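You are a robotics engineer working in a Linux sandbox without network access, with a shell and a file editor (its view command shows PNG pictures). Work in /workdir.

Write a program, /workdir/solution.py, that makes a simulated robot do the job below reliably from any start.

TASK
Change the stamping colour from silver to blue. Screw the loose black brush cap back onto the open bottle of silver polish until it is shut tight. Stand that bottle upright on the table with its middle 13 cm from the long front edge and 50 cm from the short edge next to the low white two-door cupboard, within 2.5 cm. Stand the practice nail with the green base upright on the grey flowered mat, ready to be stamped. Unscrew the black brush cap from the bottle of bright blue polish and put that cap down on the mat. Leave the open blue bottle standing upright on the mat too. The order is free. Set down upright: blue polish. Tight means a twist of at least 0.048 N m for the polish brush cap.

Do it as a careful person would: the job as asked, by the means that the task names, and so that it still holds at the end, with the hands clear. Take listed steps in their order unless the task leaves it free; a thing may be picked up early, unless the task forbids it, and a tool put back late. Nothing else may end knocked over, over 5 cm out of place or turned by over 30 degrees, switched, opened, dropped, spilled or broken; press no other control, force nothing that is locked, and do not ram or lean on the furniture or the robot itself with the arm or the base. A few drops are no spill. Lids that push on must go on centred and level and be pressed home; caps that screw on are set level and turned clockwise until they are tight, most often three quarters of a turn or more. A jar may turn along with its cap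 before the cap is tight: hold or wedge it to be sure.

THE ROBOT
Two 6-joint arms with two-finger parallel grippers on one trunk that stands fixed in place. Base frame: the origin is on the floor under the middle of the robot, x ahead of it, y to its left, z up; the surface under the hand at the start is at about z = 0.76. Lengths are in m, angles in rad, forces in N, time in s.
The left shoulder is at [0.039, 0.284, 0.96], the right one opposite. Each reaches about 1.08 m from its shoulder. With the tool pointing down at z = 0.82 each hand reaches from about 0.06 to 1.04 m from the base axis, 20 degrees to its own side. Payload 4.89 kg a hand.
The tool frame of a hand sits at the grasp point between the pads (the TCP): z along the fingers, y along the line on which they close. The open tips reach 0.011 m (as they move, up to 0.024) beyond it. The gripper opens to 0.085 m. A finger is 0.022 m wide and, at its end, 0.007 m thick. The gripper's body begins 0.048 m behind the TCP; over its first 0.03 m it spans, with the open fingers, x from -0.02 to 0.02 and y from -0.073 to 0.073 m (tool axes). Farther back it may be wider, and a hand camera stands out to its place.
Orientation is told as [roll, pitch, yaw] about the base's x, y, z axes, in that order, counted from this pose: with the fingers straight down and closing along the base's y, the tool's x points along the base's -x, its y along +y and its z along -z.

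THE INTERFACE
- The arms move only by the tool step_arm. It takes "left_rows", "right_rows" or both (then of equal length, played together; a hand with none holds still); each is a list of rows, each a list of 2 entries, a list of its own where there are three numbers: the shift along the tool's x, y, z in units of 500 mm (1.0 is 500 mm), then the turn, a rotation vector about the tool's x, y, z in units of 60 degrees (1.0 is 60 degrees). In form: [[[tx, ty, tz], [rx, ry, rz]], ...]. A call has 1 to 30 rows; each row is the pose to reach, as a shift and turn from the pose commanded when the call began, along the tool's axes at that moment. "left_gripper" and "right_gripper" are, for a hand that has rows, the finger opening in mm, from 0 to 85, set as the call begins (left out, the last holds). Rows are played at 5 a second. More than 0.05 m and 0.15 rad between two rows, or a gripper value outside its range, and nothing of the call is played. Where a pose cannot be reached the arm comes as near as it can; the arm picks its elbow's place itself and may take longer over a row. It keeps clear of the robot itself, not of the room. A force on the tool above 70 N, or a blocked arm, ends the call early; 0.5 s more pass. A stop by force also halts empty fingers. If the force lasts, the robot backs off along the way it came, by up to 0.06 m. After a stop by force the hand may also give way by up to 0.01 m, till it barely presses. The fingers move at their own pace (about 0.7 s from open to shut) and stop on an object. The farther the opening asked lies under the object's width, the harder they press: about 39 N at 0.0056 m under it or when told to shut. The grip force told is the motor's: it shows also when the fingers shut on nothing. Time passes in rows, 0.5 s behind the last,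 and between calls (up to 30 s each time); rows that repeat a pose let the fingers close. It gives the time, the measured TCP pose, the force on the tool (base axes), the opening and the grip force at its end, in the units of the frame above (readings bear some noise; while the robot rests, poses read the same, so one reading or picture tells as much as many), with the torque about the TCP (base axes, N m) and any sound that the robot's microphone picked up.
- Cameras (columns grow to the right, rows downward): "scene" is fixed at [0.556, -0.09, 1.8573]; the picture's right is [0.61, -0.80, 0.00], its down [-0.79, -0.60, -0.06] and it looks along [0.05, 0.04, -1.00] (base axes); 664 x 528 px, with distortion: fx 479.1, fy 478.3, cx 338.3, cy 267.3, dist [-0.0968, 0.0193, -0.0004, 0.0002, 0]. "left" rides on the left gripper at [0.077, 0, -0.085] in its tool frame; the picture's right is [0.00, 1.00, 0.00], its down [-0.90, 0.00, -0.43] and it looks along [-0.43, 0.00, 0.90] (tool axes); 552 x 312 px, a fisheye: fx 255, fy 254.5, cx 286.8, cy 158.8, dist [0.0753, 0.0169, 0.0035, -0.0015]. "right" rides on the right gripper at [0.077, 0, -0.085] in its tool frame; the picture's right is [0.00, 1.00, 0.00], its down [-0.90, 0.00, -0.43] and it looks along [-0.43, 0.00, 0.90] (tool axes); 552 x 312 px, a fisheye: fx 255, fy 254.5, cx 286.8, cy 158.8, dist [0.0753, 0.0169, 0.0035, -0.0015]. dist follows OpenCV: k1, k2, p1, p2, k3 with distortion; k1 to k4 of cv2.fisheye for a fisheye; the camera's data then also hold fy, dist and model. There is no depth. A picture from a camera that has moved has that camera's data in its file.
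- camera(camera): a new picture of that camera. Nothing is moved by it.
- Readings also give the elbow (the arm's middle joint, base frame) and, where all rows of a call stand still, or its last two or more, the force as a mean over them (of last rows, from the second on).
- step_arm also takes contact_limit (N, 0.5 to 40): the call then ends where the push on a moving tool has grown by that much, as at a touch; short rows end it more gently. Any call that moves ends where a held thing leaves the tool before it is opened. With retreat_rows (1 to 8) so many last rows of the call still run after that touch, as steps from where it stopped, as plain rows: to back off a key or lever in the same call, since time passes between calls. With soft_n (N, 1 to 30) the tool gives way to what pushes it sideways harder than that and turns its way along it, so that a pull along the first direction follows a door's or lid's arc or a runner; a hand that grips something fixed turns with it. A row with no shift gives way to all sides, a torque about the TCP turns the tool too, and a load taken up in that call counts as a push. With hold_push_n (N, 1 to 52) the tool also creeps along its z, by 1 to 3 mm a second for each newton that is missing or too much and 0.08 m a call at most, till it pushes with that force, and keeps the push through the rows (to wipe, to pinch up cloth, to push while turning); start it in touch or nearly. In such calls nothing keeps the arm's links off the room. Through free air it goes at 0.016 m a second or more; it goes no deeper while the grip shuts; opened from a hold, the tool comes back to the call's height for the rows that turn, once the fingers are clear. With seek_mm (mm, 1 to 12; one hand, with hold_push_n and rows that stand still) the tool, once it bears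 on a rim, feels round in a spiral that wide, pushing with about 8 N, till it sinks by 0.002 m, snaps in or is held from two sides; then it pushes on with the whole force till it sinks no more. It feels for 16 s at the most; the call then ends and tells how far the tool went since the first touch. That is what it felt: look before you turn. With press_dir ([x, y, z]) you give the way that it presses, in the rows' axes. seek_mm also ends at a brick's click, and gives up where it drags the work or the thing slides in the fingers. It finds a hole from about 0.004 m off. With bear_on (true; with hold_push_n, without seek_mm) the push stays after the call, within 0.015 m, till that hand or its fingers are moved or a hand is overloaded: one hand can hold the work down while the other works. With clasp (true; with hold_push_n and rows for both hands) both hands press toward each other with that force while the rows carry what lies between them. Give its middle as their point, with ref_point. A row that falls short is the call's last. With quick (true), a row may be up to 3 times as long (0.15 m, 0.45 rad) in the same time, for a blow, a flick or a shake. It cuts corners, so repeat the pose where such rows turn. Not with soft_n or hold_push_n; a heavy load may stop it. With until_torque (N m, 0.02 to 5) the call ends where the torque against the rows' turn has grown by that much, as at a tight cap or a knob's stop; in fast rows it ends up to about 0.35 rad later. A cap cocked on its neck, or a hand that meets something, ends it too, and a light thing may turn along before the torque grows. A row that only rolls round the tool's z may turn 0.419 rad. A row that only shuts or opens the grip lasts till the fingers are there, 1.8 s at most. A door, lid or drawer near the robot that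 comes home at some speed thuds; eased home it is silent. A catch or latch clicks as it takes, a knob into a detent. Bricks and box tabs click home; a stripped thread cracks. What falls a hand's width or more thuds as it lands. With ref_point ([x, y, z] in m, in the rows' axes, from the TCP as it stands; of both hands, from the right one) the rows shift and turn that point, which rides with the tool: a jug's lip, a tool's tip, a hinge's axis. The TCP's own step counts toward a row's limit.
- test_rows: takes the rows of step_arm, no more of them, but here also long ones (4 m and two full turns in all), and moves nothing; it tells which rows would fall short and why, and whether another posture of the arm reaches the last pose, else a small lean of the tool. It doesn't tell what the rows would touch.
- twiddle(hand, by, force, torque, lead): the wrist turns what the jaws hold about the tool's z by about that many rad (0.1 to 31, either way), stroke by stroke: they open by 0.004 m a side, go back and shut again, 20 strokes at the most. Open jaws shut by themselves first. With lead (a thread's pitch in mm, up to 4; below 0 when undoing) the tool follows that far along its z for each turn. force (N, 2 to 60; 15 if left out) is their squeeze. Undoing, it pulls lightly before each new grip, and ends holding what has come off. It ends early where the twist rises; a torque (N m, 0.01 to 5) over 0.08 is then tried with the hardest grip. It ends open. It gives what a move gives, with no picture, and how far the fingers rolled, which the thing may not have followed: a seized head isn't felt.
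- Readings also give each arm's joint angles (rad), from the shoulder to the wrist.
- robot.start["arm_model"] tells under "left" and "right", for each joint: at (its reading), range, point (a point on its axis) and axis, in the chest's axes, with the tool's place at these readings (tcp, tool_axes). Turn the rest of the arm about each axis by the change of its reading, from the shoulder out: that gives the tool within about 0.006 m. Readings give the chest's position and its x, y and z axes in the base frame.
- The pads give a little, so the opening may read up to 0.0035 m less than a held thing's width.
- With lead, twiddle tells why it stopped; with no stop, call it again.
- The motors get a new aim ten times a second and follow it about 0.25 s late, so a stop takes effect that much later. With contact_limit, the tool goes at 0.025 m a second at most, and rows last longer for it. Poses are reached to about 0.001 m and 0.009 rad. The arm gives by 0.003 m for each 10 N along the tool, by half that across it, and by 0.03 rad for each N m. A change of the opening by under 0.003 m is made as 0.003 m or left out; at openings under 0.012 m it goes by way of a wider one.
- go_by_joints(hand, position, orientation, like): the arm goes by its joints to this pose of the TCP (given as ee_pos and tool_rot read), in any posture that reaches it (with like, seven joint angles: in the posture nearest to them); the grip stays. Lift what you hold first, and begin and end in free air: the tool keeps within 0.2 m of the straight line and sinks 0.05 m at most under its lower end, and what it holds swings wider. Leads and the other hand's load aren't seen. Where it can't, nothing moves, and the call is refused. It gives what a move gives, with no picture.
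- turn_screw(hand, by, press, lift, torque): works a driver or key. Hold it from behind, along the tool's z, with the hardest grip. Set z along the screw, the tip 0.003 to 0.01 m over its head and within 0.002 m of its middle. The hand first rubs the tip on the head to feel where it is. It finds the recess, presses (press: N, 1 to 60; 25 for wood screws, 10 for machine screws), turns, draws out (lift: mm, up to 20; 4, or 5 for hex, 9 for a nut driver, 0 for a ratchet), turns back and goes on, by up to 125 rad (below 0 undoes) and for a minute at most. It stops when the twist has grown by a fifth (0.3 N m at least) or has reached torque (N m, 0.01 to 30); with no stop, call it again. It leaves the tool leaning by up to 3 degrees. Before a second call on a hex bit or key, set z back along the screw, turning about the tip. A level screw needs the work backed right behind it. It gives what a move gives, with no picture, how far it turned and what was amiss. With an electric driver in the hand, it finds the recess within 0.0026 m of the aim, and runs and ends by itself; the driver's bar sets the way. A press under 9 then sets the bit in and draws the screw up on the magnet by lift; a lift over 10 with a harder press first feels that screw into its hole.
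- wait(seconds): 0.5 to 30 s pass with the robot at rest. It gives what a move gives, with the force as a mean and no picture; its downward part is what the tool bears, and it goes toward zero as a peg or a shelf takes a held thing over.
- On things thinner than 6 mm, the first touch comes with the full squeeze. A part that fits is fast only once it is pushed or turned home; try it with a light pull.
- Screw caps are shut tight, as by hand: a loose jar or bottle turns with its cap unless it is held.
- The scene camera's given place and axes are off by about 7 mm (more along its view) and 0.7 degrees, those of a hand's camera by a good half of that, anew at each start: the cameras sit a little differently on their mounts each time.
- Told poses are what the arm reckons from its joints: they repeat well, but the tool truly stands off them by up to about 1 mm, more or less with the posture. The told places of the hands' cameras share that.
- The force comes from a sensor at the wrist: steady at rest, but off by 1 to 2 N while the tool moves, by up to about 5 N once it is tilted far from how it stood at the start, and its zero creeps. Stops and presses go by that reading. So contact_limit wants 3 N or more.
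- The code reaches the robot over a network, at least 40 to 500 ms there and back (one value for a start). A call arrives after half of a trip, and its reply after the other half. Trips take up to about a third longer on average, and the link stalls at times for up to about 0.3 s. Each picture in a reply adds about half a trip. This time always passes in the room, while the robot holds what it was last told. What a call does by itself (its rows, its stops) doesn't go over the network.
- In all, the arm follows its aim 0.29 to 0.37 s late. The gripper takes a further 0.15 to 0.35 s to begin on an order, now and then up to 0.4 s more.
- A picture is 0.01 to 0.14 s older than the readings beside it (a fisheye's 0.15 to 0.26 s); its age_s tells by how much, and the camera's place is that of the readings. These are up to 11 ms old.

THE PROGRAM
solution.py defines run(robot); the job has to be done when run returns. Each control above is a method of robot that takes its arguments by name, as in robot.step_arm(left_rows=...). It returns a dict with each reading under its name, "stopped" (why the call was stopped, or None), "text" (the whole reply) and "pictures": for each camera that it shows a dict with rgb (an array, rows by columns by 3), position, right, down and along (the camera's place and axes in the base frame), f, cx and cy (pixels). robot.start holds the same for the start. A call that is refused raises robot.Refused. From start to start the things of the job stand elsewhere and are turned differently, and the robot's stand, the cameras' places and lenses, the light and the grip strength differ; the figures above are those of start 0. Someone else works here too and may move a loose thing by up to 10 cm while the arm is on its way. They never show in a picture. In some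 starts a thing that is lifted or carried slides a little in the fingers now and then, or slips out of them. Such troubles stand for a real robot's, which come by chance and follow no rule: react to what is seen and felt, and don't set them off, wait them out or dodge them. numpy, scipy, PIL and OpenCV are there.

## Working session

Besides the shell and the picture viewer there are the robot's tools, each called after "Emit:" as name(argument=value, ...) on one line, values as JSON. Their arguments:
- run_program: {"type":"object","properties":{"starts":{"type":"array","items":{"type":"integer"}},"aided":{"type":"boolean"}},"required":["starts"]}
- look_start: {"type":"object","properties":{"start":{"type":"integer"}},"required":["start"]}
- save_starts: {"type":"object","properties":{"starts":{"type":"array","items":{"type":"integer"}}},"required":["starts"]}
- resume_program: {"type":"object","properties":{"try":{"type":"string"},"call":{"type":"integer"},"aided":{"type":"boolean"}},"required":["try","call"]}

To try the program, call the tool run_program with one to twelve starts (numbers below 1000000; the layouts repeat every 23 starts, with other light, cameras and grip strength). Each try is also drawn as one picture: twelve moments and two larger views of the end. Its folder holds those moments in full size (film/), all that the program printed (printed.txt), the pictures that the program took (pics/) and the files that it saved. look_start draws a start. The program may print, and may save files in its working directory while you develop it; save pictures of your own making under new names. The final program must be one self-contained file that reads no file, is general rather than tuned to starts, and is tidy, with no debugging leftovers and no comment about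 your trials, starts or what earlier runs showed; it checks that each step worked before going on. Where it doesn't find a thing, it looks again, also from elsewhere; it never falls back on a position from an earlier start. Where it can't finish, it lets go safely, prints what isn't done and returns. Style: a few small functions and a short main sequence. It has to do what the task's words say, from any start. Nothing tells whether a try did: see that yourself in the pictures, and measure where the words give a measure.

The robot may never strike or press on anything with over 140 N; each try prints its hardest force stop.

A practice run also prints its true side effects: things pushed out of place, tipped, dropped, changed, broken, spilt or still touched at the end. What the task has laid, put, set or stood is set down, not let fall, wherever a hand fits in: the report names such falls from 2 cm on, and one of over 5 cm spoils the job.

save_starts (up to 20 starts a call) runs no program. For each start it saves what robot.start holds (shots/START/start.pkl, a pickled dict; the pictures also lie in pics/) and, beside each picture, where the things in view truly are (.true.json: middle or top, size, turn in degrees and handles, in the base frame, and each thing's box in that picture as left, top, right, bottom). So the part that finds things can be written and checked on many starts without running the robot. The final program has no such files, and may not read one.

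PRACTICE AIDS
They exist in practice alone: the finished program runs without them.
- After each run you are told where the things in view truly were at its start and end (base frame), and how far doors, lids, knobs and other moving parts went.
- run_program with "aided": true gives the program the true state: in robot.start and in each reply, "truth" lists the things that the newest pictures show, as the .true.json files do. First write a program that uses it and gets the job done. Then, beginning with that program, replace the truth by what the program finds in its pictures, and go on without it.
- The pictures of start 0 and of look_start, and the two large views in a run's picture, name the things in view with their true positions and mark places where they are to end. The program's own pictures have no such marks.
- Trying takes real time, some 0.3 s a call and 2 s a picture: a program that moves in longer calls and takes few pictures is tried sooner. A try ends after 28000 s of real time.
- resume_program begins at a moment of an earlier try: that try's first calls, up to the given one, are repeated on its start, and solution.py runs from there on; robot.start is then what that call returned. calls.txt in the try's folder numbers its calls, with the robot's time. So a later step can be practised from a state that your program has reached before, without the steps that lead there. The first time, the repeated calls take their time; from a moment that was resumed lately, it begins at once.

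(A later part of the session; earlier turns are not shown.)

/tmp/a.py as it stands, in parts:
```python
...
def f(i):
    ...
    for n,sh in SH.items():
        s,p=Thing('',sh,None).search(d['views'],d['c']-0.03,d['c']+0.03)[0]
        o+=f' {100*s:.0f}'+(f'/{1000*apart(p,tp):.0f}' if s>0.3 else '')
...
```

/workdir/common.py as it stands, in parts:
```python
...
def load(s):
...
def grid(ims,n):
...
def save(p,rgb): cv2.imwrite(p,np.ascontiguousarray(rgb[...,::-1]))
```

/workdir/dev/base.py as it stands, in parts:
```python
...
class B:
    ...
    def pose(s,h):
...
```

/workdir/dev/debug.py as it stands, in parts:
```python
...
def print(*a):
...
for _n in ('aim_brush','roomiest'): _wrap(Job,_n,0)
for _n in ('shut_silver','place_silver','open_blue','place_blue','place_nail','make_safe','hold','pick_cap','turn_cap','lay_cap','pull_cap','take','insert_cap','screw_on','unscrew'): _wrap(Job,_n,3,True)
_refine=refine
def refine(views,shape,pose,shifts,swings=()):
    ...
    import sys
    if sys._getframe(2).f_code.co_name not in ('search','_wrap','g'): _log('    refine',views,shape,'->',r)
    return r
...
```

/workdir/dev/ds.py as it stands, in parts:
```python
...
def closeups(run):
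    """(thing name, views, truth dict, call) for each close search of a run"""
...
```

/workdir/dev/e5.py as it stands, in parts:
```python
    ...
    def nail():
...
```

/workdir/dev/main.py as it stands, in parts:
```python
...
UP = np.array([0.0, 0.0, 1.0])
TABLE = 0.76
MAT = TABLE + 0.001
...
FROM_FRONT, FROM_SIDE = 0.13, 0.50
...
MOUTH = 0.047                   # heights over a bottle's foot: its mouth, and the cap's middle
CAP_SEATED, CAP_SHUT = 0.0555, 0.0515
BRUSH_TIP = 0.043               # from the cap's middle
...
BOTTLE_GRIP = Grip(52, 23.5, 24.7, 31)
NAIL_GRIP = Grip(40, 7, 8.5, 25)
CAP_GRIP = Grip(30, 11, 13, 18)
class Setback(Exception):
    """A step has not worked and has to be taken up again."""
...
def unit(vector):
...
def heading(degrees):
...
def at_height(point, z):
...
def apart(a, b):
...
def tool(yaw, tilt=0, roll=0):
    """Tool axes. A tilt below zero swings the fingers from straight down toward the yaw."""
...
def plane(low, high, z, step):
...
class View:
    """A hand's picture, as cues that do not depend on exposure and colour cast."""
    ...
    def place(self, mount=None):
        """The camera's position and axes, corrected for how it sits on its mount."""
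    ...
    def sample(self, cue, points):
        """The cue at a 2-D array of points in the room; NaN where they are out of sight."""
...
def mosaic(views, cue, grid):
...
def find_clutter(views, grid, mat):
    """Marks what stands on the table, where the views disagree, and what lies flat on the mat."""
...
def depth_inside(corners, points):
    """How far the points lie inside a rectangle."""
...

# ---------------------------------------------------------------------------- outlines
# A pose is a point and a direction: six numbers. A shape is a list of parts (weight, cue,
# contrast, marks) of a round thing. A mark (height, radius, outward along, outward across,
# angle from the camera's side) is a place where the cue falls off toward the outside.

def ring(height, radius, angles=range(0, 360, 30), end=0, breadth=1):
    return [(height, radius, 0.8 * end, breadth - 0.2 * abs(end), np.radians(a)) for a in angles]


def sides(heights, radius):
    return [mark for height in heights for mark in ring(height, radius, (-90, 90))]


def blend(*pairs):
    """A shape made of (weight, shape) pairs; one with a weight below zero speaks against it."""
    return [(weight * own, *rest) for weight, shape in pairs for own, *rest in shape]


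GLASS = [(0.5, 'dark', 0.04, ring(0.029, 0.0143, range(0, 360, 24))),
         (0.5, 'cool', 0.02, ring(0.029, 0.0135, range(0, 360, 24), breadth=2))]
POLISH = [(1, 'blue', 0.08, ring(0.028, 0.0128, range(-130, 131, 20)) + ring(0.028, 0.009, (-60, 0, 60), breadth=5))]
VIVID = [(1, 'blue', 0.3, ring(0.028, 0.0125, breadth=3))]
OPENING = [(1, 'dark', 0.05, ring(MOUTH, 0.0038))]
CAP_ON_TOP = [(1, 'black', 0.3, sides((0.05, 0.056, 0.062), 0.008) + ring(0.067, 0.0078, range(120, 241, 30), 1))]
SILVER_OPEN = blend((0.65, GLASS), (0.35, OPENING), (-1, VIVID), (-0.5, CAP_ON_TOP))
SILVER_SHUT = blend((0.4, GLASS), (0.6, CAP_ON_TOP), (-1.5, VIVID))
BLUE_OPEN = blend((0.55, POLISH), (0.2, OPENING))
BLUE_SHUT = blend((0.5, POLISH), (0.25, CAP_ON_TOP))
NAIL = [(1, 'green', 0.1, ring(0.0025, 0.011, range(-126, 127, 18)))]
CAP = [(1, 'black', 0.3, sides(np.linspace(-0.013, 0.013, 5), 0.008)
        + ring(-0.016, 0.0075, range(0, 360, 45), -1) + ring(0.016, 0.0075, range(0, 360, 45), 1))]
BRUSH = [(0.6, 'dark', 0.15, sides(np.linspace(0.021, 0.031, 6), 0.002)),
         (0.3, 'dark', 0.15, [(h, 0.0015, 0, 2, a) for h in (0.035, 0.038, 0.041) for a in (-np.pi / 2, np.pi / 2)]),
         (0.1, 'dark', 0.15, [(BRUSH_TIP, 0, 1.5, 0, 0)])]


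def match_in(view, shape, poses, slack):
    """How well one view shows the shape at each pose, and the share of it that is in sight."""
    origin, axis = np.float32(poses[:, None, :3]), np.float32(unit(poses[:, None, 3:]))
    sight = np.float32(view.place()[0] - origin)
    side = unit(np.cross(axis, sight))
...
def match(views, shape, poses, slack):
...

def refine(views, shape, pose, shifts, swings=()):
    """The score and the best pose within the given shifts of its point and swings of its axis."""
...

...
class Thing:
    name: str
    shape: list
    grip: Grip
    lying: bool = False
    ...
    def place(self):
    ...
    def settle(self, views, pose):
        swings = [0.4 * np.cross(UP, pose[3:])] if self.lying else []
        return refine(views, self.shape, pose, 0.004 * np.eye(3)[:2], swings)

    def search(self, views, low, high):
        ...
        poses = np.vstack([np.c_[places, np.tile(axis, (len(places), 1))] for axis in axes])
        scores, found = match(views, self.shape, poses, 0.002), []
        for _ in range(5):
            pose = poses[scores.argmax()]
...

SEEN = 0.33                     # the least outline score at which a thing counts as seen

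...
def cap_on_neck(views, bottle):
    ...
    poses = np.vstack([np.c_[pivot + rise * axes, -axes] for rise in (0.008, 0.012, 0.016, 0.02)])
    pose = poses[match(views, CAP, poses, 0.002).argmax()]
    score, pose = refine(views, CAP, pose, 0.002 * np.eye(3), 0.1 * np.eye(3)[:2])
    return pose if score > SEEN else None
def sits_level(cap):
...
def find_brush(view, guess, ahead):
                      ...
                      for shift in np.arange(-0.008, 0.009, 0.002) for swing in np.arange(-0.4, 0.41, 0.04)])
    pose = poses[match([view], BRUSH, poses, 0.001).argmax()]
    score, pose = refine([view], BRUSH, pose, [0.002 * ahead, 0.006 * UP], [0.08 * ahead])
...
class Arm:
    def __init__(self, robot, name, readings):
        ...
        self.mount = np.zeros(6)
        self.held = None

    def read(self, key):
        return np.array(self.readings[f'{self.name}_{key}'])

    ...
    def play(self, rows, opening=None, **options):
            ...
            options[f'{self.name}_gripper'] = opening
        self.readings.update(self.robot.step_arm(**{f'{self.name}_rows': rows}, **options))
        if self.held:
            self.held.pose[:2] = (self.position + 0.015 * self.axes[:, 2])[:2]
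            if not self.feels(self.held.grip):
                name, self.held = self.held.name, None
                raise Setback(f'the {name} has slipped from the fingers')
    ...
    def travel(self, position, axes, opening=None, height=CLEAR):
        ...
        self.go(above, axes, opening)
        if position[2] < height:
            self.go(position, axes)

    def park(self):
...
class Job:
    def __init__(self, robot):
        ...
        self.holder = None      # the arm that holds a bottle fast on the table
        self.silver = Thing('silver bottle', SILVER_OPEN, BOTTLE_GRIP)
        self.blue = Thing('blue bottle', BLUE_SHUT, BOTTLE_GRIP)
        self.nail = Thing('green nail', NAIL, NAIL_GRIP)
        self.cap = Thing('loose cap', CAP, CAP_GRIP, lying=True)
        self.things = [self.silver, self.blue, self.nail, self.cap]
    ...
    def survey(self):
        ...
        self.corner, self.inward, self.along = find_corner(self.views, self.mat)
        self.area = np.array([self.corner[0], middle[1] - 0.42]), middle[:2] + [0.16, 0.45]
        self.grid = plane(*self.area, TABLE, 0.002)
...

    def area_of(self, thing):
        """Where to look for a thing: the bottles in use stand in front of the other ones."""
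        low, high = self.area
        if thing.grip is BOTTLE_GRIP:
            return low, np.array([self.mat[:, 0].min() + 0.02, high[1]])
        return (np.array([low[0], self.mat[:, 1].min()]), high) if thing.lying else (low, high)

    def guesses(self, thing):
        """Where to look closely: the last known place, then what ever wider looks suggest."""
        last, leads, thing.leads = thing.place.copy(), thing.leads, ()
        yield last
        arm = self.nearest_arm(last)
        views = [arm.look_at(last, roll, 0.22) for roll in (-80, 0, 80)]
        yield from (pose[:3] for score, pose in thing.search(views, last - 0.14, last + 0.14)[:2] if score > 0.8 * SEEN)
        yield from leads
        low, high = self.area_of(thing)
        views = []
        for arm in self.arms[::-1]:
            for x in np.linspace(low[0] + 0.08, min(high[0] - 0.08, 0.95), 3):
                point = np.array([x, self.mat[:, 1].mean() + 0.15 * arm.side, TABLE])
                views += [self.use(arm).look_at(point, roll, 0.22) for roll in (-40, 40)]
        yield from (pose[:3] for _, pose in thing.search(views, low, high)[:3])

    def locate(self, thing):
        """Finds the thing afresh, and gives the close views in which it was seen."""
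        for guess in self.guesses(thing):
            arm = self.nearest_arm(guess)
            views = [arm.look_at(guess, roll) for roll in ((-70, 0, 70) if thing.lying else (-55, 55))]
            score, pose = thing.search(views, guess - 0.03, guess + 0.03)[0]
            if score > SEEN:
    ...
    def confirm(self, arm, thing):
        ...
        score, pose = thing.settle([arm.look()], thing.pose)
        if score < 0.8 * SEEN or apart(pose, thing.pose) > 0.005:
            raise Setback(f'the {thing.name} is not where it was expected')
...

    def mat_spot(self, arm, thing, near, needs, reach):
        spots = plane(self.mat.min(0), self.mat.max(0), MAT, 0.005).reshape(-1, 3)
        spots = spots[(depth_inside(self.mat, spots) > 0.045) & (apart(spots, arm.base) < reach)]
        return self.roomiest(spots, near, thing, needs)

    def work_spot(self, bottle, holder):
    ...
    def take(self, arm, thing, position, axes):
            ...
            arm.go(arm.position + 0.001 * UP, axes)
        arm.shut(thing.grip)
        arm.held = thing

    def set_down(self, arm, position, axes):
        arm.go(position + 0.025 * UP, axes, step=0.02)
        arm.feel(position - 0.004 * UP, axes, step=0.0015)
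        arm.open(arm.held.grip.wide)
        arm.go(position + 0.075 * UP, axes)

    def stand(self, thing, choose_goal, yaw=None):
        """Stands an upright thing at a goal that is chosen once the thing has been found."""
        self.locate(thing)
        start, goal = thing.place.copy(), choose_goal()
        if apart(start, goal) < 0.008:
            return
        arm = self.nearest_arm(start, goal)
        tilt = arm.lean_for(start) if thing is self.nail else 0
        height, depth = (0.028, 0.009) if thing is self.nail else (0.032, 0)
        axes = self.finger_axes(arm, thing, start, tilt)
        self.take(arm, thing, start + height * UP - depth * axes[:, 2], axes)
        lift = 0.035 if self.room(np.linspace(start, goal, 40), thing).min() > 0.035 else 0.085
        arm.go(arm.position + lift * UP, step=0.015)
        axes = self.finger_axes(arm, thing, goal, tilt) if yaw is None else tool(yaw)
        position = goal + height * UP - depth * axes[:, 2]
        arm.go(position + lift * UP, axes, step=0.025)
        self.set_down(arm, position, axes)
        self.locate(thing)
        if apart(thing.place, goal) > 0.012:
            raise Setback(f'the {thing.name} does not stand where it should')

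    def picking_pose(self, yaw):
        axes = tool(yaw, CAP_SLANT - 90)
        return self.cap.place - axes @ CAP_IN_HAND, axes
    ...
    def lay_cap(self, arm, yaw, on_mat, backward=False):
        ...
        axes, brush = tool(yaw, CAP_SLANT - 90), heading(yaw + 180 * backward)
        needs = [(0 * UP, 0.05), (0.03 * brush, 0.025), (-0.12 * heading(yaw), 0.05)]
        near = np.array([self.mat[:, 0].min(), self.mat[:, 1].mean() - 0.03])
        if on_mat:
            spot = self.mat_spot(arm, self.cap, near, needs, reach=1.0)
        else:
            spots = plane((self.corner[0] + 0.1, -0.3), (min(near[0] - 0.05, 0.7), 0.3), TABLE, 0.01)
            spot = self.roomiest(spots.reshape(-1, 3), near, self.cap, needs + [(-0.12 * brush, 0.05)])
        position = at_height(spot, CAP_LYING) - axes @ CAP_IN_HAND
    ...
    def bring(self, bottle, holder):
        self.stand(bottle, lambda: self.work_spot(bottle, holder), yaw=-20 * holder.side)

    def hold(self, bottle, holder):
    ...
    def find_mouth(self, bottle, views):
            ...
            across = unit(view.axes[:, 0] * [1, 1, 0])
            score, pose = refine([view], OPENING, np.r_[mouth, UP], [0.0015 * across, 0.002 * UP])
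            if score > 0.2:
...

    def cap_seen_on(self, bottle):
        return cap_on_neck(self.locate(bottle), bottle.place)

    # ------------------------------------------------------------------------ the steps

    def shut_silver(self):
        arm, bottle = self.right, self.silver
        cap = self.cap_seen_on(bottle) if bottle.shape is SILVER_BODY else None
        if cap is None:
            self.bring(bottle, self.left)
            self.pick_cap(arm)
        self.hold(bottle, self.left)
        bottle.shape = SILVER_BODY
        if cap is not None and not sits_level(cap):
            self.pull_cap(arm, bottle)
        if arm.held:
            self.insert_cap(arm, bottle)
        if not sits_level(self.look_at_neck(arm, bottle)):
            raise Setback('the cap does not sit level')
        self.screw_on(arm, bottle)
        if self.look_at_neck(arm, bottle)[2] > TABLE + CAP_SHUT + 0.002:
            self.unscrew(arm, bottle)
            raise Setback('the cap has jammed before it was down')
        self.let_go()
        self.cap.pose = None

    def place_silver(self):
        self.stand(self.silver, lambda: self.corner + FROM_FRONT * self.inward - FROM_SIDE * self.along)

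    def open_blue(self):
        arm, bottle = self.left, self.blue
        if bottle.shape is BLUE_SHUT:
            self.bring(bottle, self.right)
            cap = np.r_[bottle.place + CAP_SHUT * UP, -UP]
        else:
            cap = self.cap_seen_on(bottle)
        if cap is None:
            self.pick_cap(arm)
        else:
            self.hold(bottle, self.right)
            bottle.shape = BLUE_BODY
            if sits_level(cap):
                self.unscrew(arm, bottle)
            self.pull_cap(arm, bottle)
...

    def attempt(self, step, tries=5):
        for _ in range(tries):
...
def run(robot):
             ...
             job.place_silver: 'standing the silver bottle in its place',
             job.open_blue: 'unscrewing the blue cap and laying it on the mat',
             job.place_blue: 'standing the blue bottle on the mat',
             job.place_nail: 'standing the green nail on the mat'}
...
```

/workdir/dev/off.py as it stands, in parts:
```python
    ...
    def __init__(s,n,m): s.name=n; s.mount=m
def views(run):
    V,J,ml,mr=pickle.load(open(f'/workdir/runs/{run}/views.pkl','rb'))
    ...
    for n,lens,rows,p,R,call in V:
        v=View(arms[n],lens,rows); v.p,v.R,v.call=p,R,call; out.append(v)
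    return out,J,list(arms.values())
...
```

View /workdir/view/a.png

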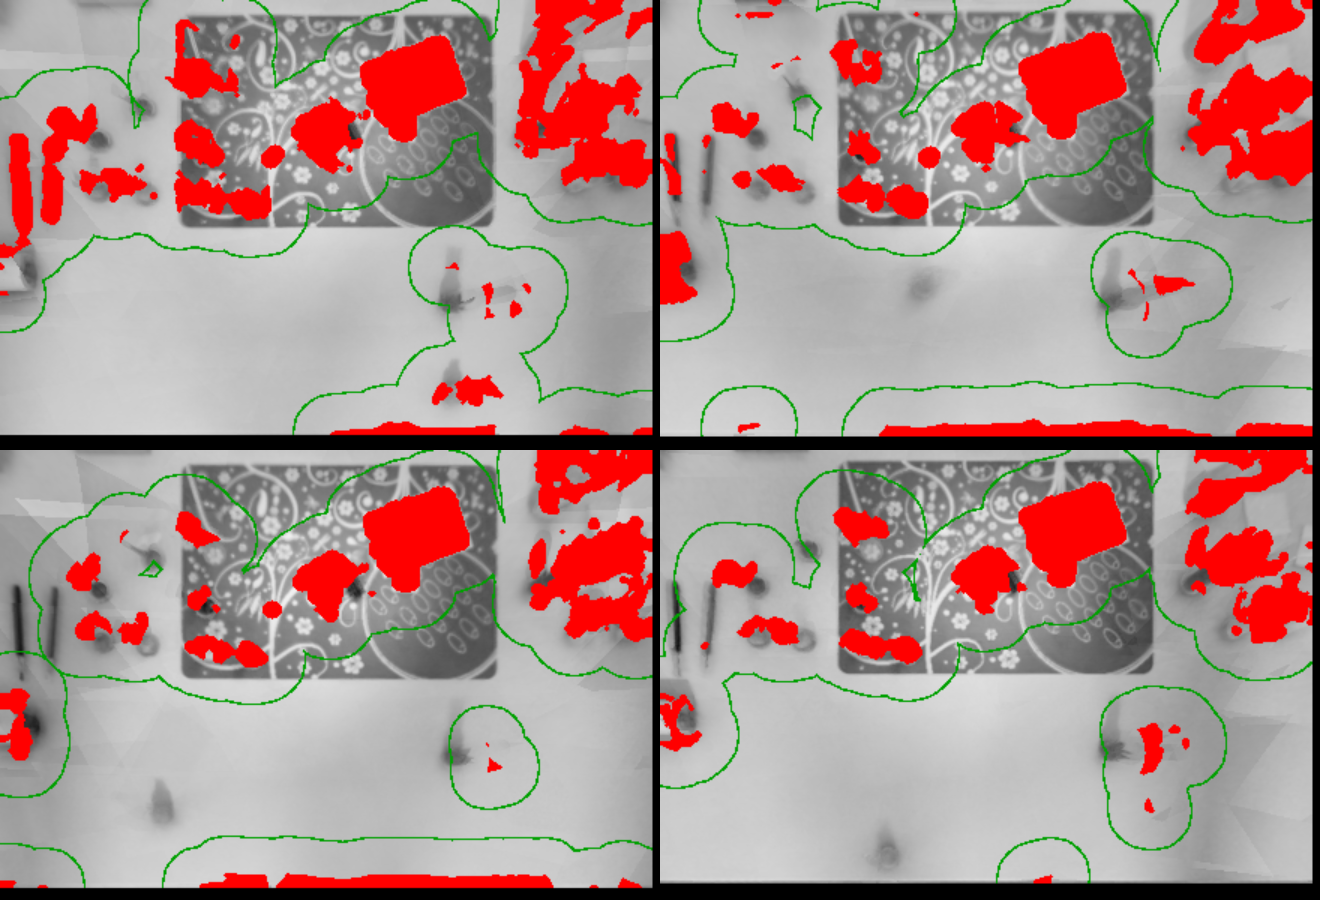

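```bash
cd /workdir && python - <<'E'
s=open('dev/main.py').read()
def rep(a,b,n=1):
    global s
    assert s.count(a)==n,(a,s.count(a))
    s=s.replace(a,b)
rep("""    name: str
    shape: list
""","""    name: str
    shapes: list                # what it may look like at present
""")
rep("""        return refine(views, self.shape, pose, 0.004 * np.eye(3)[:2], swings)
""","""        fits = [refine(views, shape, pose, 0.004 * np.eye(3)[:2], swings) for shape in self.shapes]
        return max(fits, key=lambda pair: pair[0])
""")
rep("""        scores, found = match(views, self.shape, poses, 0.002), []
""","""        scores, found = np.max([match(views, shape, poses, 0.002) for shape in self.shapes], axis=0), []
""")
rep("SEEN = 0.33  ","SEEN = 0.36  ")
rep("Thing('silver bottle', SILVER_OPEN,","Thing('silver bottle', [SILVER_OPEN],")
rep("Thing('blue bottle', BLUE_SHUT,","Thing('blue bottle', [BLUE_SHUT],")
rep("Thing('green nail', NAIL,","Thing('green nail', [NAIL],")
rep("Thing('loose cap', CAP,","Thing('loose cap', [CAP],")
rep("""        self.readings.update(self.robot.step_arm(**{f'{self.name}_rows': rows}, **options))
""","""        try:
            self.readings.update(self.robot.step_arm(**{f'{self.name}_rows': rows}, **options))
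        except self.robot.Refused as refusal:
            raise Setback(f'a move was refused: {refusal}') from refusal
""")
rep("""        if position[2] < height:
            self.go(position, axes)
""","""        if position[2] < height and self.feel(position, axes, limit=8, step=0.005):
            raise Setback(f'the {self.name} hand met something on its way down')
""")
rep("""        self.held = None

    def read(""","""        self.held = None
        self.taken_at = None    # the pose in which the held thing was gripped

    def read(""")
a=s.index("        self.area = np.array([self.corner[0]"); b=s.index("    def area_of")
s=s[:a]+'''        self.area = np.array([self.corner[0] + 0.02, middle[1] - 0.42]), middle[:2] + [0.16, 0.45]
        for thing in self.things:
            found = thing.search(self.views, *self.area_of(thing))
            thing.pose, thing.leads = found[0][1], [pose[:3] for score, pose in found[1:3] if score > 0.7 * SEEN]
        self.map_room()

    def map_room(self):
        """Maps the distance to the clutter, leaving out the things of the job and their shadows."""
        self.grid = plane(*self.area, TABLE, 0.002)
        clutter = find_clutter(self.views, self.grid, self.mat)
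        gaps = [apart(self.grid, thing.place) for thing in (self.silver, self.blue, self.nail)]
        clutter[np.min(gaps, axis=0) < 0.045] = 0
        patches = cv2.connectedComponents(clutter)[1]
        shadow = (np.min(gaps[:2], axis=0) < 0.13) & (self.grid[..., 0] < self.mat[:, 0].min())
        clutter[~np.isin(patches, patches[~shadow])] = 0
        self.free = 0.002 * cv2.distanceTransform(1 - clutter, cv2.DIST_L2, 5)

'''+s[b:]
a=s.index("    def area_of"); b=s.index("    def locate(")
s=s[:a]+'''    def area_of(self, thing):
        """Where to look for a thing: the silver bottle stands in front of the spare ones."""
        low, high = self.area
        if thing is self.silver:
            return low - 0.02, np.array([self.mat[:, 0].min() + 0.02, high[1]])
        return (np.array([low[0], self.mat[:, 1].min()]), high) if thing.lying else (low, high)

    def guesses(self, thing):
        """Where to look closely: the last known place, then what ever wider looks suggest."""
        last, leads, thing.leads = thing.place.copy(), thing.leads, ()
        low, high = self.area_of(thing)
        yield last
        arm = self.nearest_arm(last)
        views = [arm.look_at(last, roll, 0.22) for roll in (-80, 0, 80)]
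        found = thing.search(views, last - 0.14, np.minimum(last[:2] + 0.14, high + 0.03))
        yield from (pose[:3] for score, pose in found[:2] if score > 0.7 * SEEN)
        yield from leads
        views = []
        for arm in self.arms[::-1]:
            for x in np.linspace(low[0] + 0.08, min(high[0] - 0.08, 0.95), 3):
                point = np.array([x, self.mat[:, 1].mean() + 0.15 * arm.side, TABLE])
                views += [self.use(arm).look_at(point, roll, 0.22) for roll in (-40, 40)]
        yield from (pose[:3] for _, pose in thing.search(views, low, high)[:3])

'''+s[b:]
rep("""            views = [arm.look_at(guess, roll) for roll in ((-70, 0, 70) if thing.lying else (-55, 55))]
""","""            views = [arm.look_at(guess, roll) for roll in (-70, 0, 70)]
""")
rep("if score < 0.8 * SEEN or apart(pose, thing.pose) > 0.005:","if score < 0.6 * SEEN or apart(pose, thing.pose) > 0.005:")
rep('''    def mat_spot(self, arm, thing, near, needs, reach):
        spots = plane(self.mat.min(0), self.mat.max(0), MAT, 0.005).reshape(-1, 3)
        spots = spots[(depth_inside(self.mat, spots) > 0.045) & (apart(spots, arm.base) < reach)]
        return self.roomiest(spots, near, thing, needs)
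''','''    def mat_spot(self, arm, thing, leftward, reach, needs=((0, 0.05),)):
        """A free place on the mat, if possible on its front part and that far left of its middle."""
        spots = plane(self.mat.min(0), self.mat.max(0), MAT, 0.005).reshape(-1, 3)
        spots = spots[(depth_inside(self.mat, spots) > 0.045) & (apart(spots, arm.base) < reach)]
        return self.roomiest(spots, self.mat.mean(0) + [-0.07, leftward], thing, needs)
''')
rep("""        arm.shut(thing.grip)
        arm.held = thing

    def set_down(self, arm, position, axes):
        arm.go(position + 0.025 * UP, axes, step=0.02)
        arm.feel(position - 0.004 * UP, axes, step=0.0015)
""","""        arm.shut(thing.grip)
        arm.held, arm.taken_at = thing, (arm.position, axes)

    def set_down(self, arm, position, axes):
        if arm.feel(position + 0.02 * UP, axes, limit=5, step=0.005):
            raise Setback('something is in the way where it is to be set down')
        arm.feel(position - 0.004 * UP, axes, step=0.0015)
""")
a=s.index("    def stand("); b=s.index("    def picking_pose")
s=s[:a]+'''    def stand(self, thing, choose_goal, yaw=None):
        """Stands an upright thing at a goal that is chosen once the thing has been found."""
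        views = self.locate(thing)
        start, goal = thing.place.copy(), choose_goal()
        if apart(start, goal) < 0.01:
            return views
        arm = self.nearest_arm(start, goal)
        tilt = min(arm.lean_for(start), arm.lean_for(goal)) if thing is self.nail else 0
        height, depth = (0.028, 0.009) if thing is self.nail else (0.032, 0)
        axes = self.finger_axes(arm, thing, start, tilt)
        self.take(arm, thing, start + height * UP - depth * axes[:, 2], axes)
        lift = 0.035 if self.room(np.linspace(start, goal, 40), thing).min() > 0.035 else 0.085
        arm.go(arm.position + lift * UP, step=0.015)
        axes = self.finger_axes(arm, thing, goal, tilt) if yaw is None else tool(yaw)
        position = goal + height * UP - depth * axes[:, 2]
        arm.go(position + lift * UP, axes, step=0.025)
        self.set_down(arm, position, axes)
        views = self.locate(thing)
        if apart(thing.place, goal) > 0.012:
            raise Setback(f'the {thing.name} does not stand where it should')
        return views

'''+s[b:]
rep("""        near = np.array([self.mat[:, 0].min(), self.mat[:, 1].mean() - 0.03])
        if on_mat:
            spot = self.mat_spot(arm, self.cap, near, needs, reach=1.0)
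        else:
            spots =""","""        if on_mat:
            spot = self.mat_spot(arm, self.cap, -0.06, 1.0, needs)
        else:
            near = np.array([self.mat[:, 0].min(), self.mat[:, 1].mean()])
            spots =""")
rep("needs = [(0 * UP, 0.05), (0.03","needs = [(0, 0.045), (0.03")
rep("""        self.stand(bottle, lambda: self.work_spot(bottle, holder), yaw=-20 * holder.side)
""","""        \"\"\"Stands the bottle where it can be worked on, and gives the pose of the cap on it, if any.\"\"\"
        views = self.stand(bottle, lambda: self.work_spot(bottle, holder), yaw=-20 * holder.side)
        return cap_on_neck(views, bottle.place)
""")
a=s.index("    def cap_seen_on"); b=s.index("    def attempt")
s=s[:a]+'''    # ------------------------------------------------------------------------ the steps

    def shut_silver(self):
        arm, bottle = self.right, self.silver
        cap = self.bring(bottle, self.left)
        if cap is None:
            self.pick_cap(arm)
        self.hold(bottle, self.left)
        bottle.shapes = [SILVER_OPEN, SILVER_SHUT]
        if cap is not None and not sits_level(cap):
            self.pull_cap(arm, bottle)
        if arm.held:
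            self.insert_cap(arm, bottle)
        if not sits_level(self.look_at_neck(arm, bottle)):
            raise Setback('the cap does not sit level')
        self.screw_on(arm, bottle)
        if self.look_at_neck(arm, bottle)[2] > TABLE + CAP_SHUT + 0.002:
            self.unscrew(arm, bottle)
            raise Setback('the cap has jammed before it was down')
        self.let_go()
        bottle.shapes, self.cap.pose = [SILVER_SHUT], None

    def place_silver(self):
        self.stand(self.silver, lambda: self.corner + FROM_FRONT * self.inward - FROM_SIDE * self.along)

    def open_blue(self):
        arm, bottle = self.left, self.blue
        cap = self.bring(bottle, self.right)
        if cap is not None:
            self.hold(bottle, self.right)
            bottle.shapes = [BLUE_SHUT, BLUE_OPEN]
            if sits_level(cap):
                self.unscrew(arm, bottle)
            self.pull_cap(arm, bottle)
            self.let_go()
            self.lay_cap(arm, -20, on_mat=True)
        elif BLUE_OPEN not in bottle.shapes:
            raise Setback('no cap is seen on the blue bottle')
        bottle.shapes = [BLUE_OPEN]

    def cap_on_mat(self):
        self.locate(self.cap)
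        return depth_inside(self.mat, self.cap.place) > 0.025

    def place_cap(self):
        if not self.cap_on_mat():
            self.pick_cap(self.left)
            self.lay_cap(self.left, -20, on_mat=True)
            if not self.cap_on_mat():
                raise Setback('the cap has rolled off the mat')

    def place_blue(self):
        self.stand(self.blue, lambda: self.mat_spot(self.right, self.blue, -0.13, 0.88))

    def place_nail(self):
        self.stand(self.nail, lambda: self.mat_spot(self.left, self.nail, 0.02, 0.97))

    def make_safe(self):
        """Takes the hands away and sets down whatever is held."""
        for arm in self.arms:
            with suppress(Setback):
                if arm is not self.holder:
                    if not arm.held and arm.read('width') < 0.032:
                        arm.open(40)
                    arm.rise(TABLE + 0.14)
        with suppress(Setback):
            self.let_go()
        for arm in self.arms:
            with suppress(Setback):
                if arm.held is self.cap:
                    self.lay_cap(arm, 0, on_mat=False)
                elif arm.held:
                    position, axes = arm.taken_at
                    arm.travel(position + 0.03 * UP, axes)
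                    self.set_down(arm, position, axes)

'''+s[b:]
rep("""             job.open_blue: 'unscrewing the blue cap and laying it on the mat',
""","""             job.open_blue: 'unscrewing the blue cap',
             job.place_cap: 'laying the blue cap on the mat',
""")
open('dev/main.py','w').write(s)
d=open('dev/debug.py').read()
d=d.replace("'open_blue','place_blue'","'open_blue','place_cap','place_blue'")
d=d.replace("if sys._getframe(2).f_code.co_name not in ('search','_wrap','g')","if not any(sys._getframe(k).f_code.co_name=='search' for k in (2,3))")
open('dev/debug.py','w').write(d)
E
cat > /tmp/b.py <<'E'
import sys; sys.path.insert(0,'/workdir/dev')
from ds import *
ims=[]
for s in (0,1,3,4):
    V,J,arms=views(f'017_start{s}')
    j=Job.__new__(Job); j.views=V[:17]; j.mat=J['mat']; j.corner=J['corner']; m=j.mat.mean(0)
    j.area=np.array([j.corner[0]+0.02,m[1]-0.42]),m+[0.16,0.45]
    j.things=[Thing('s',[SILVER_OPEN],BOTTLE_GRIP),Thing('b',[BLUE_SHUT],BOTTLE_GRIP),Thing('n',[NAIL],NAIL_GRIP),Thing('c',[CAP],CAP_GRIP,True)]
    j.silver,j.blue,j.nail,j.cap=j.things
    for t in j.things:
        f=t.search(j.views,*j.area_of(t)); t.pose=f[0][1]; print(s,t.name,[(round(a,2),*b[:2].round(3).tolist()) for a,b in np.array(f[:3],object)])
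    j.map_room()
    im=show(mosaic(V[:17],'dark',j.grid),-130,200).copy(); f=j.free[::-1,::-1]
    im[f<0.001]=(255,0,0); im[(f>0.049)&(f<0.052)]=(0,160,0)
    L,R=A('l',0),A('r',0); L.base=np.array([0.06,0.42,0]); R.base=np.array([0.06,-0.42,0])
    j.cap.pose=np.r_[j.mat_spot(L,j.cap,-0.06,1.0,[(0,0.045),(0.03*heading(-20),0.025),(-0.12*heading(-20),0.05)]),heading(-20)]
    j.blue.pose=np.r_[j.mat_spot(R,j.blue,-0.13,0.88),UP]; j.nail.pose=np.r_[j.mat_spot(L,j.nail,0.02,0.97),UP]
    for t,c in ((j.cap,(0,0,0)),(j.blue,(0,0,255)),(j.nail,(0,255,0))):
        k=(t.place-j.grid[0,0])[:2]/0.002; cv2.circle(im,(int(im.shape[1]-1-k[1]),int(im.shape[0]-1-k[0])),6,c,-1)
    o=np.zeros((300,440,3),np.uint8); o[:im.shape[0],:im.shape[1]]=im[:300,:440]; ims.append(o)
    for d in closeups(f'017_start{s}'):
        if d['name']=='loose cap' and len(d['views'])==3: print('  cap',d['score'],j.cap.search(d['views'],d['xy']-0.03,d['xy']+0.03)[0][0].round(2))
save('/workdir/view/a.png',tile(ims,2))
D=pickle.load(open('/tmp/D.pkl','rb'))
for d in D:
    for n in ('silver','blue'):
        tp=np.array(d['T'][n][0])
        if apart(tp,d['c'])<0.02 and (d['s'],d['call']) not in((3,298),(3,634),(0,265)):
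            r=main.refine; sc=[]
            main.refine=lambda *a:(sc.append(r(*a)),sc[-1])[1]
            cap_on_neck(d['views'],at_height(tp,TABLE)); main.refine=r
            print(d['s'],d['call'],n[0],'%.2f z%.4f c%.3f'%(sc[0][0],sc[0][1][2],-sc[0][1][5]),end=' | ')
E
python /tmp/b.py | sed 's/np.float64//g'
```

```text
0 s [((0.38), 0.69, 0.34), ((0.2), 0.532, -0.203), ((0.16), 0.712, 0.397)]
0 b [((0.38), 0.804, 0.209), ((0.35), 0.652, -0.199), ((0.33), 0.854, 0.127)]
0 n [((0.55), 0.916, 0.209), ((0.31), 0.981, -0.318), ((0.28), 0.856, 0.344)]
0 c [((0.41), 0.8, 0.367), ((0.39), 0.821, 0.367), ((0.38), 0.881, -0.07)]
  cap 0.468 0.46
1 s [((0.43), 0.725, -0.003), ((0.37), 0.738, 0.291), ((0.18), 0.703, 0.312)]
1 b [((0.43), 0.699, -0.25), ((0.4), 0.926, 0.222), ((0.31), 0.904, 0.078)]
1 n [((0.6), 0.977, 0.161), ((0.33), 0.856, 0.296), ((0.32), 1.032, -0.374)]
1 c [((0.42), 0.928, -0.121), ((0.41), 0.9, 0.318), ((0.41), 0.848, 0.316)]
  cap 0.474 0.45
  cap 0.532 0.53
3 s [((0.43), 0.572, 0.232), ((0.37), 0.688, 0.39), ((0.14), 0.71, 0.448)]
3 b [((0.45), 0.65, -0.149), ((0.44), 0.801, 0.261), ((0.38), 0.876, 0.322)]
3 n [((0.6), 0.914, 0.248), ((0.33), 0.98, -0.272), ((0.31), 0.854, 0.392)]
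3 c [((0.44), 0.799, 0.415), ((0.44), 0.878, -0.021), ((0.42), 0.849, 0.418)]
  cap 0.443 0.43
4 s [((0.5), 0.64, 0.289), ((0.37), 0.46, 0.046), ((0.17), 0.661, 0.332)]
4 b [((0.46), 0.601, -0.249), ((0.39), 0.825, 0.221), ((0.36), 0.804, 0.078)]
4 n [((0.63), 0.871, 0.148), ((0.35), 0.749, 0.295), ((0.35), 0.787, 0.292)]
4 c [((0.42), 0.826, -0.117), ((0.4), 0.806, 0.319), ((0.39), 0.751, 0.317)]
  cap 0.469 0.45
  cap 0.543 0.54
0 57 s 0.10 z0.8225 c0.938 | 0 97 s 0.12 z0.8239 c0.929 | 0 194 s 0.51 z0.8117 c0.995 | 0 243 b 0.39 z0.8185 c0.992 | 1 45 s 0.11 z0.8090 c0.948 | 1 61 s 0.06 z0.8205 c0.931 | 1 170 s 0.50 z0.8145 c0.997 | 1 175 b 0.44 z0.8150 c0.998 | 1 192 b 0.43 z0.8147 c0.995 | 1 271 b 0.18 z0.8211 c0.906 | 1 288 b 0.10 z0.8243 c0.869 | 3 43 s 0.13 z0.8207 c0.940 | 3 60 s 0.07 z0.8199 c0.962 | 3 145 s 0.49 z0.8141 c0.994 | 3 162 s 0.49 z0.8141 c0.996 | 3 207 b 0.41 z0.8143 c0.998 | 3 242 s 0.49 z0.8142 c0.996 | 3 302 s 0.43 z0.8153 c0.998 | 4 42 s 0.08 z0.8214 c0.963 | 4 59 s 0.09 z0.8195 c0.916 | 4 154 s 0.49 z0.8139 c0.992 | 4 159 b 0.40 z0.8189 c0.993 | 4 176 b 0.40 z0.8152 c0.996 | 4 271 b 0.13 z0.8243 c0.888 | 
```

View /workdir/view/a.png

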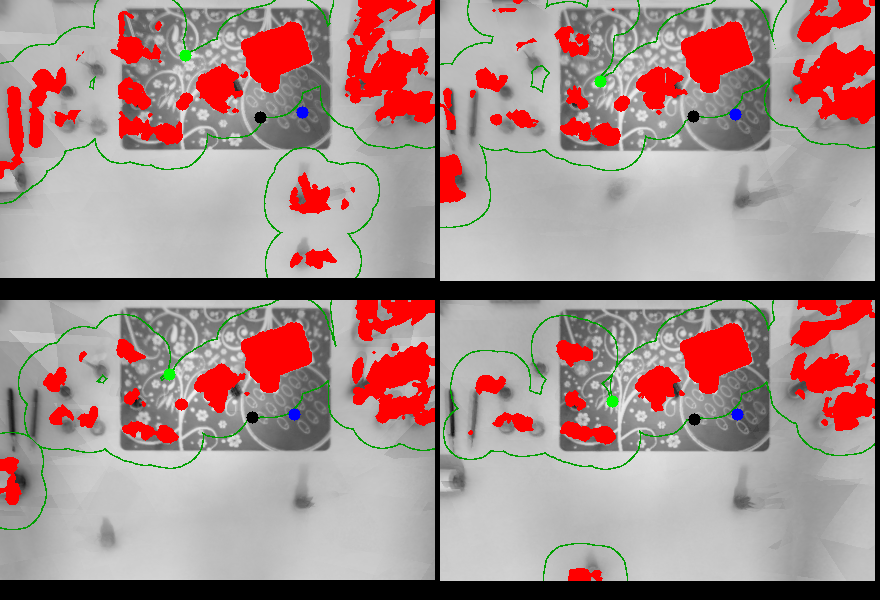

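```bash
cd /workdir && python - <<'E'
s=open('dev/main.py').read()
a=s.index("# ---------------------------------------------------------------------------- outlines"); b=s.index("def refine(")
s=s[:a]+'''# ---------------------------------------------------------------------------- outlines
# A pose is a point and a direction: six numbers. A shape is a list of the parts of a round
# thing. A part has marks at which a cue falls off toward the outside, by `contrast` or more
# within `margin`. A mark is (height, radius, outward along, outward across, angle from the
# camera's side). A part with a veto must not be there.

Part = namedtuple('Part', 'cue contrast marks margin veto', defaults=(0, 0))


def ring(height, radius, angles=range(0, 360, 30), end=0):
    return [(height, radius, 0.8 * end, 1 - 0.2 * abs(end), np.radians(a)) for a in angles]


def sides(heights, radius):
    return [mark for height in heights for mark in ring(height, radius, (-90, 90))]


GLASS = Part('dark', 0.04, ring(0.029, 0.0143, range(0, 360, 24)))
SILVER = Part('cool', 0.02, ring(0.029, 0.0135, range(0, 360, 24)), margin=0.0012)
BLUE = Part('blue', 0.1, ring(0.028, 0.0125, range(-130, 131, 20)), margin=0.001)
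VIVID = Part('blue', 0.3, ring(0.028, 0.0125), margin=0.003, veto=1.5)
OPENING = Part('dark', 0.05, ring(MOUTH, 0.0038))
CAP_ON_TOP = Part('black', 0.3, sides((0.05, 0.056, 0.062), 0.008) + ring(0.067, 0.0078, range(120, 241, 30), 1))
CAP_OUTLINE = Part('black', 0.2, sides(np.linspace(-0.013, 0.013, 5), 0.008)
                   + ring(-0.016, 0.0075, range(0, 360, 45), -1) + ring(0.016, 0.0075, range(0, 360, 45), 1))
CAP_ENDS = [Part('black', 0.2, [(0.019 * end, 0.004, end, 0, angle) for angle in (-1.6, 1.6)], 0.006) for end in (-1, 1)]
BRUSH = Part('dark', 0.15, sides(np.linspace(0.021, 0.031, 6), 0.002) + [(BRUSH_TIP, 0, 1.5, 0, 0)] * 2
             + [(height, 0.0015, 0, 2, angle) for height in (0.035, 0.038, 0.041) for angle in (-1.6, 1.6)])

SILVER_OPEN = [GLASS, SILVER, OPENING, VIVID, CAP_ON_TOP._replace(veto=0.5)]
SILVER_SHUT = [SILVER, CAP_ON_TOP, VIVID]
BLUE_OPEN, BLUE_SHUT = [BLUE, OPENING], [BLUE, CAP_ON_TOP]
NAIL = [Part('green', 0.1, ring(0.0025, 0.011, range(-126, 127, 18)))]
CAP = [CAP_OUTLINE, *CAP_ENDS]


def match_in(view, shape, poses, slack):
    """How well one view shows each part at each pose, and the share of it that is in sight."""
    origin, axis = np.float32(poses[:, None, :3]), np.float32(unit(poses[:, None, 3:]))
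    sight = np.float32(view.place()[0] - origin)
    side = unit(np.cross(axis, sight))
    front = np.cross(side, axis)
    gap = np.maximum(slack, 1.5 * norm(sight, axis=2, keepdims=True) / view.lens['f'])
    scores, seen = [], []
    for part in shape:
        height, radius, along, across, angle = np.float32(part.marks).T[..., None]
        radial = np.cos(angle) * front + np.sin(angle) * side
        point = origin + height * axis + radius * radial
        outward = (gap + part.margin) * (along * axis + across * radial)
        step = view.sample(part.cue, point - outward) - view.sample(part.cue, point + outward)
        scores.append(np.nan_to_num(np.minimum(step, 2.5 * step) / (abs(step) + part.contrast)).mean(1))
        seen.append(np.isfinite(step).mean(1))
    return np.array([scores, seen])


def match(views, shape, poses, slack):
    """How well the views show the shape at each pose; its weakest part counts the most."""
    totals = np.zeros((2, len(shape), len(poses)))
    for view in views:
        for batch in np.array_split(np.arange(len(poses)), len(poses) // 20000 + 1):
            batch = batch[np.isfinite(view.sample('dark', poses[batch, None, :3]))[:, 0]]
            if len(batch):
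                totals[..., batch] += match_in(view, shape, poses[batch], slack)
    scores = totals[0] / np.maximum(totals[1], min(len(views), 2))
    vetoes = np.array([part.veto for part in shape])
    wanted = scores[vetoes == 0]
    return (wanted.mean(0) + wanted.min(0)) / 2 - vetoes @ np.maximum(scores, 0)


'''+s[b:]
s=s.replace("match(views, CAP, poses","match(views, [CAP_OUTLINE], poses").replace("refine(views, CAP, pose","refine(views, [CAP_OUTLINE], pose")
s=s.replace("[view], BRUSH,","[view], [BRUSH],").replace("[view], OPENING,","[view], [OPENING],")
open('dev/main.py','w').write(s)
E
cat > /tmp/b.py <<'E'
import sys; sys.path.insert(0,'/workdir/dev')
from ds import *
from multiprocessing import Pool
def parts(views,shape,p):
    t=sum(match_in(v,shape,p[None],0.0002) for v in views); return (100*t[0,:,0]/t[1,:,0]).round().astype(int).tolist()
def f(s):
    o=[]
    V,J,arms=views(f'017_start{s}')
    j=Job.__new__(Job); j.views=V[:17]; j.mat=J['mat']; j.corner=J['corner']; m=j.mat.mean(0)
    j.area=np.array([j.corner[0]+0.02,m[1]-0.42]),m+[0.16,0.45]
    j.things=[Thing('s',[SILVER_OPEN],BOTTLE_GRIP),Thing('b',[BLUE_SHUT],BOTTLE_GRIP),Thing('c',[CAP],CAP_GRIP,True)]
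    j.silver,j.blue,j.cap=j.things
    for t in j.things:
        f=t.search(j.views,*j.area_of(t)); o.append(f'{s} {t.name} '+' | '.join(f'{a:.2f} {b[:2].round(2)} {parts(j.views,t.shapes[0],b)}' for a,b in f[:3]))
    for d in closeups(f'017_start{s}'):
        if d['name']=='loose cap' and len(d['views'])==3: a,b=j.cap.search(d['views'],d['xy']-0.03,d['xy']+0.03)[0]; o.append(f'  cap {a:.2f} {1000*(b[:2]-d["xy"])} {parts(d["views"],CAP,b)}')
    return '\n'.join(o)
with Pool(2) as p: print('\n'.join(p.map(f,(0,1,3,4))))
E
OMP_NUM_THREADS=1 python /tmp/b.py; sed -i "s/Thing('',sh,None)/Thing('',[sh],None)/" /tmp/a.py;  OMP_NUM_THREADS=1 python /tmp/a.py
```

```text
Still running in the background as job /tmp/bash_jobs.1000/2b8a5bcf0de6 (pid 3162).
```

```bash
cat /tmp/bash_jobs.1000/2b8a5bcf0de6/stdout /tmp/bash_jobs.1000/2b8a5bcf0de6/stderr; ps aux --sort=-%cpu | head -5 | cut -c1-150; free -m
```

```text
USER       PID %CPU %MEM    VSZ   RSS TTY      STAT START   TIME COMMAND
root        51  0.3  0.0      0     0 ?        S    06:39   0:42 [kswapd0]
               total        used        free      shared  buff/cache   available
Mem:            3984        1399        2683          13          50        2585
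Swap:              0           0           0
```

```bash
kill -- -$(cat /tmp/bash_jobs.1000/2b8a5bcf0de6/pid); cd /workdir && python - <<'E'
s=open('dev/off.py').read()
s=s.replace("""        v=View(arms[n],lens,rows); v.p""","""        v=Lazy(arms[n],lens,rows); v.p""")
s=s.replace("def views(run):","""class Lazy(View):
    def __init__(s,arm,lens,rows): s.arm,s.lens,s.rows=arm,lens,rows; s.axes=np.array([lens[k] for k in ('right','down','along')]).T
    def __getattr__(s,k):
        if k!='cues': raise AttributeError(k)
        View.__init__(s,s.arm,s.lens,s.rows); return s.cues
def views(run):""")
open('dev/off.py','w').write(s)
E
OMP_NUM_THREADS=1 timeout 400 python /tmp/b.py
```

```text
0 s 0.16 [0.69 0.34] [71, 68, 31, 19, -4] | 0.10 [0.71 0.4 ] [19, 7, 35, 0, 8] | 0.09 [ 0.53 -0.2 ] [18, 46, 17, 8, -4]
0 b 0.53 [ 0.65 -0.2 ] [49, 66] | 0.28 [ 0.88 -0.31] [15, 67] | 0.28 [ 0.82 -0.36] [16, 67]
0 c 0.55 [ 0.88 -0.07] [40, 76, 76] | 0.53 [ 1.01 -0.15] [40, 80, 79] | 0.51 [0.69 0.35] [42, 69, 68]
  cap 0.63 [0.3195 0.2646] [54, 82, 78]
1 s 0.31 [ 0.72 -0.  ] [29, 43, 87, 6, 4] | 0.16 [0.74 0.28] [43, 8, -8, 0, -1] | 0.04 [ 0.82 -0.25] [4, 6, 3, 0, -7]
1 b 0.63 [ 0.7  -0.25] [59, 73] | 0.34 [ 0.92 -0.36] [20, 74] | 0.33 [ 0.86 -0.42] [20, 71]
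1 c 0.58 [ 0.93 -0.12] [49, 80, 76] | 0.54 [ 1.06 -0.2 ] [41, 80, 78] | 0.51 [0.89 0.09] [37, 78, 67]
  cap 0.61 [0.1771 0.0243] [51, 81, 80]
  cap 0.68 [ 0.3074 -0.2237] [61, 80, 84]
3 s 0.20 [0.57 0.23] [20, 53, 67, 9, -4] | 0.19 [0.69 0.39] [61, 63, 42, 18, 7] | 0.07 [0.71 0.45] [10, -3, 52, -1, 4]
3 b 0.66 [ 0.65 -0.15] [62, 76] | 0.34 [ 0.87 -0.26] [20, 74] | 0.28 [ 0.81 -0.31] [14, 68]
3 c 0.60 [ 0.88 -0.02] [50, 79, 78] | 0.55 [ 1.01 -0.1 ] [42, 80, 79] | 0.51 [0.91 0.24] [41, 70, 73]
  cap 0.60 [-0.0722  0.1139] [51, 82, 74]
4 s 0.39 [0.64 0.29] [68, 78, 68, 20, -2] | 0.21 [0.46 0.05] [14, 31, 84, 5, 4] | 0.08 [0.66 0.33] [32, 0, 31, -1, 13]
4 b 0.66 [ 0.6  -0.25] [64, 74] | 0.38 [ 0.82 -0.36] [26, 74] | 0.31 [ 0.77 -0.41] [17, 74]
4 c 0.57 [ 0.83 -0.12] [48, 80, 72] | 0.53 [ 0.96 -0.2 ] [40, 80, 79] | 0.51 [0.64 0.3 ] [41, 69, 58]
  cap 0.61 [ 0.0577 -0.5814] [52, 83, 79]
  cap 0.69 [-0.5057  0.2288] [62, 80, 85]
```

```bash
cd /workdir; sed -i "s/Thing('',sh,None)/Thing('',[sh],None)/" /tmp/a.py;  OMP_NUM_THREADS=1 timeout 300 python /tmp/a.py
```

```text
0  42 -   12 12 12 11 | 0  52 -   4 8 10 5 | 0 204 -   16 28 23 14 | 0 238 -   -2 11 18 12 | 0 279 -   16 10 21 8 | 0 318 -   24 16 16 7 | 0 341 -   24 19 18 13 | 0 351 -   25 11 10 7 | 0 355 -   24 15 19 8 | 3 172 -   16 17 22 13 | 3 176 -   15 10 24 8 | 3 823 -   15 20 38/193 24 | 3 827 -   7 17 34/189 28 | 4 336 -   10 17 34/201 23 | 4 340 -   -0 22 36/206 29 | 4 388 -   16 17 34/201 23 | 4 392 -   -1 15 38/198 27 | 4 544 -   6 13 9 8 | 0 243 blu 11 24 32/11 69/2 | 0 265 blu 5 4 18 10 | 1 175 blu 15 34/1 40/2 69/1 | 1 192 blu 13 30/0 29 67/1 | 1 271 blu 9 20 56/3 31/2 | 1 288 blu 13 15 77/2 14 | 3 207 blu 18 33/1 30/4 68/1 | 3 298 blu 4 50/39 38/13 37/39 | 3 634 blu 9 46/39 42/9 34/39 | 4 159 blu 13 27 36/3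 72/0 | 4 176 blu 11 29 15 68/1 | 4 271 blu 17 15 78/2 13 | 0 843 gre 21 12 11 5 | 0 859 gre 16 11 21 11 | 1 293 gre 16 10 15 5 | 1 309 gre 24 13 40/36 11 | 3 742 gre 10 12 12 5 | 3 763 gre 21 13 12 6 | 3 779 gre 16 10 26 11 | 3 789 gre 5 9 21 11 | 4 276 gre 9 14 13 5 | 4 292 gre 19 12 21 11 | 0  57 sil 34/2 10 36/1 12 | 0  97 sil 33/1 8 40/1 16 | 0 194 sil 1 40/0 22 32/1 | 1  45 sil 47/1 10 34/1 11 | 1  61 sil 38/1 10 37/1 11 | 1 170 sil 6 49/1 16 32/1 | 3  43 sil 41/0 8 36/1 13 | 3  60 sil 40/1 10 39/0 11 | 3 145 sil 7 47/1 26 37/1 | 3 162 sil 13 51/1 21 35/1 | 3 242 sil 8 45/2 29 33/1 | 3 302 sil 14 23 33/24 20 | 4  42 sil 36/1 13 30 16 | 4  59 sil 44/0 12 40/0 13 | 4 154 sil 12 57/1 21 33/0
```

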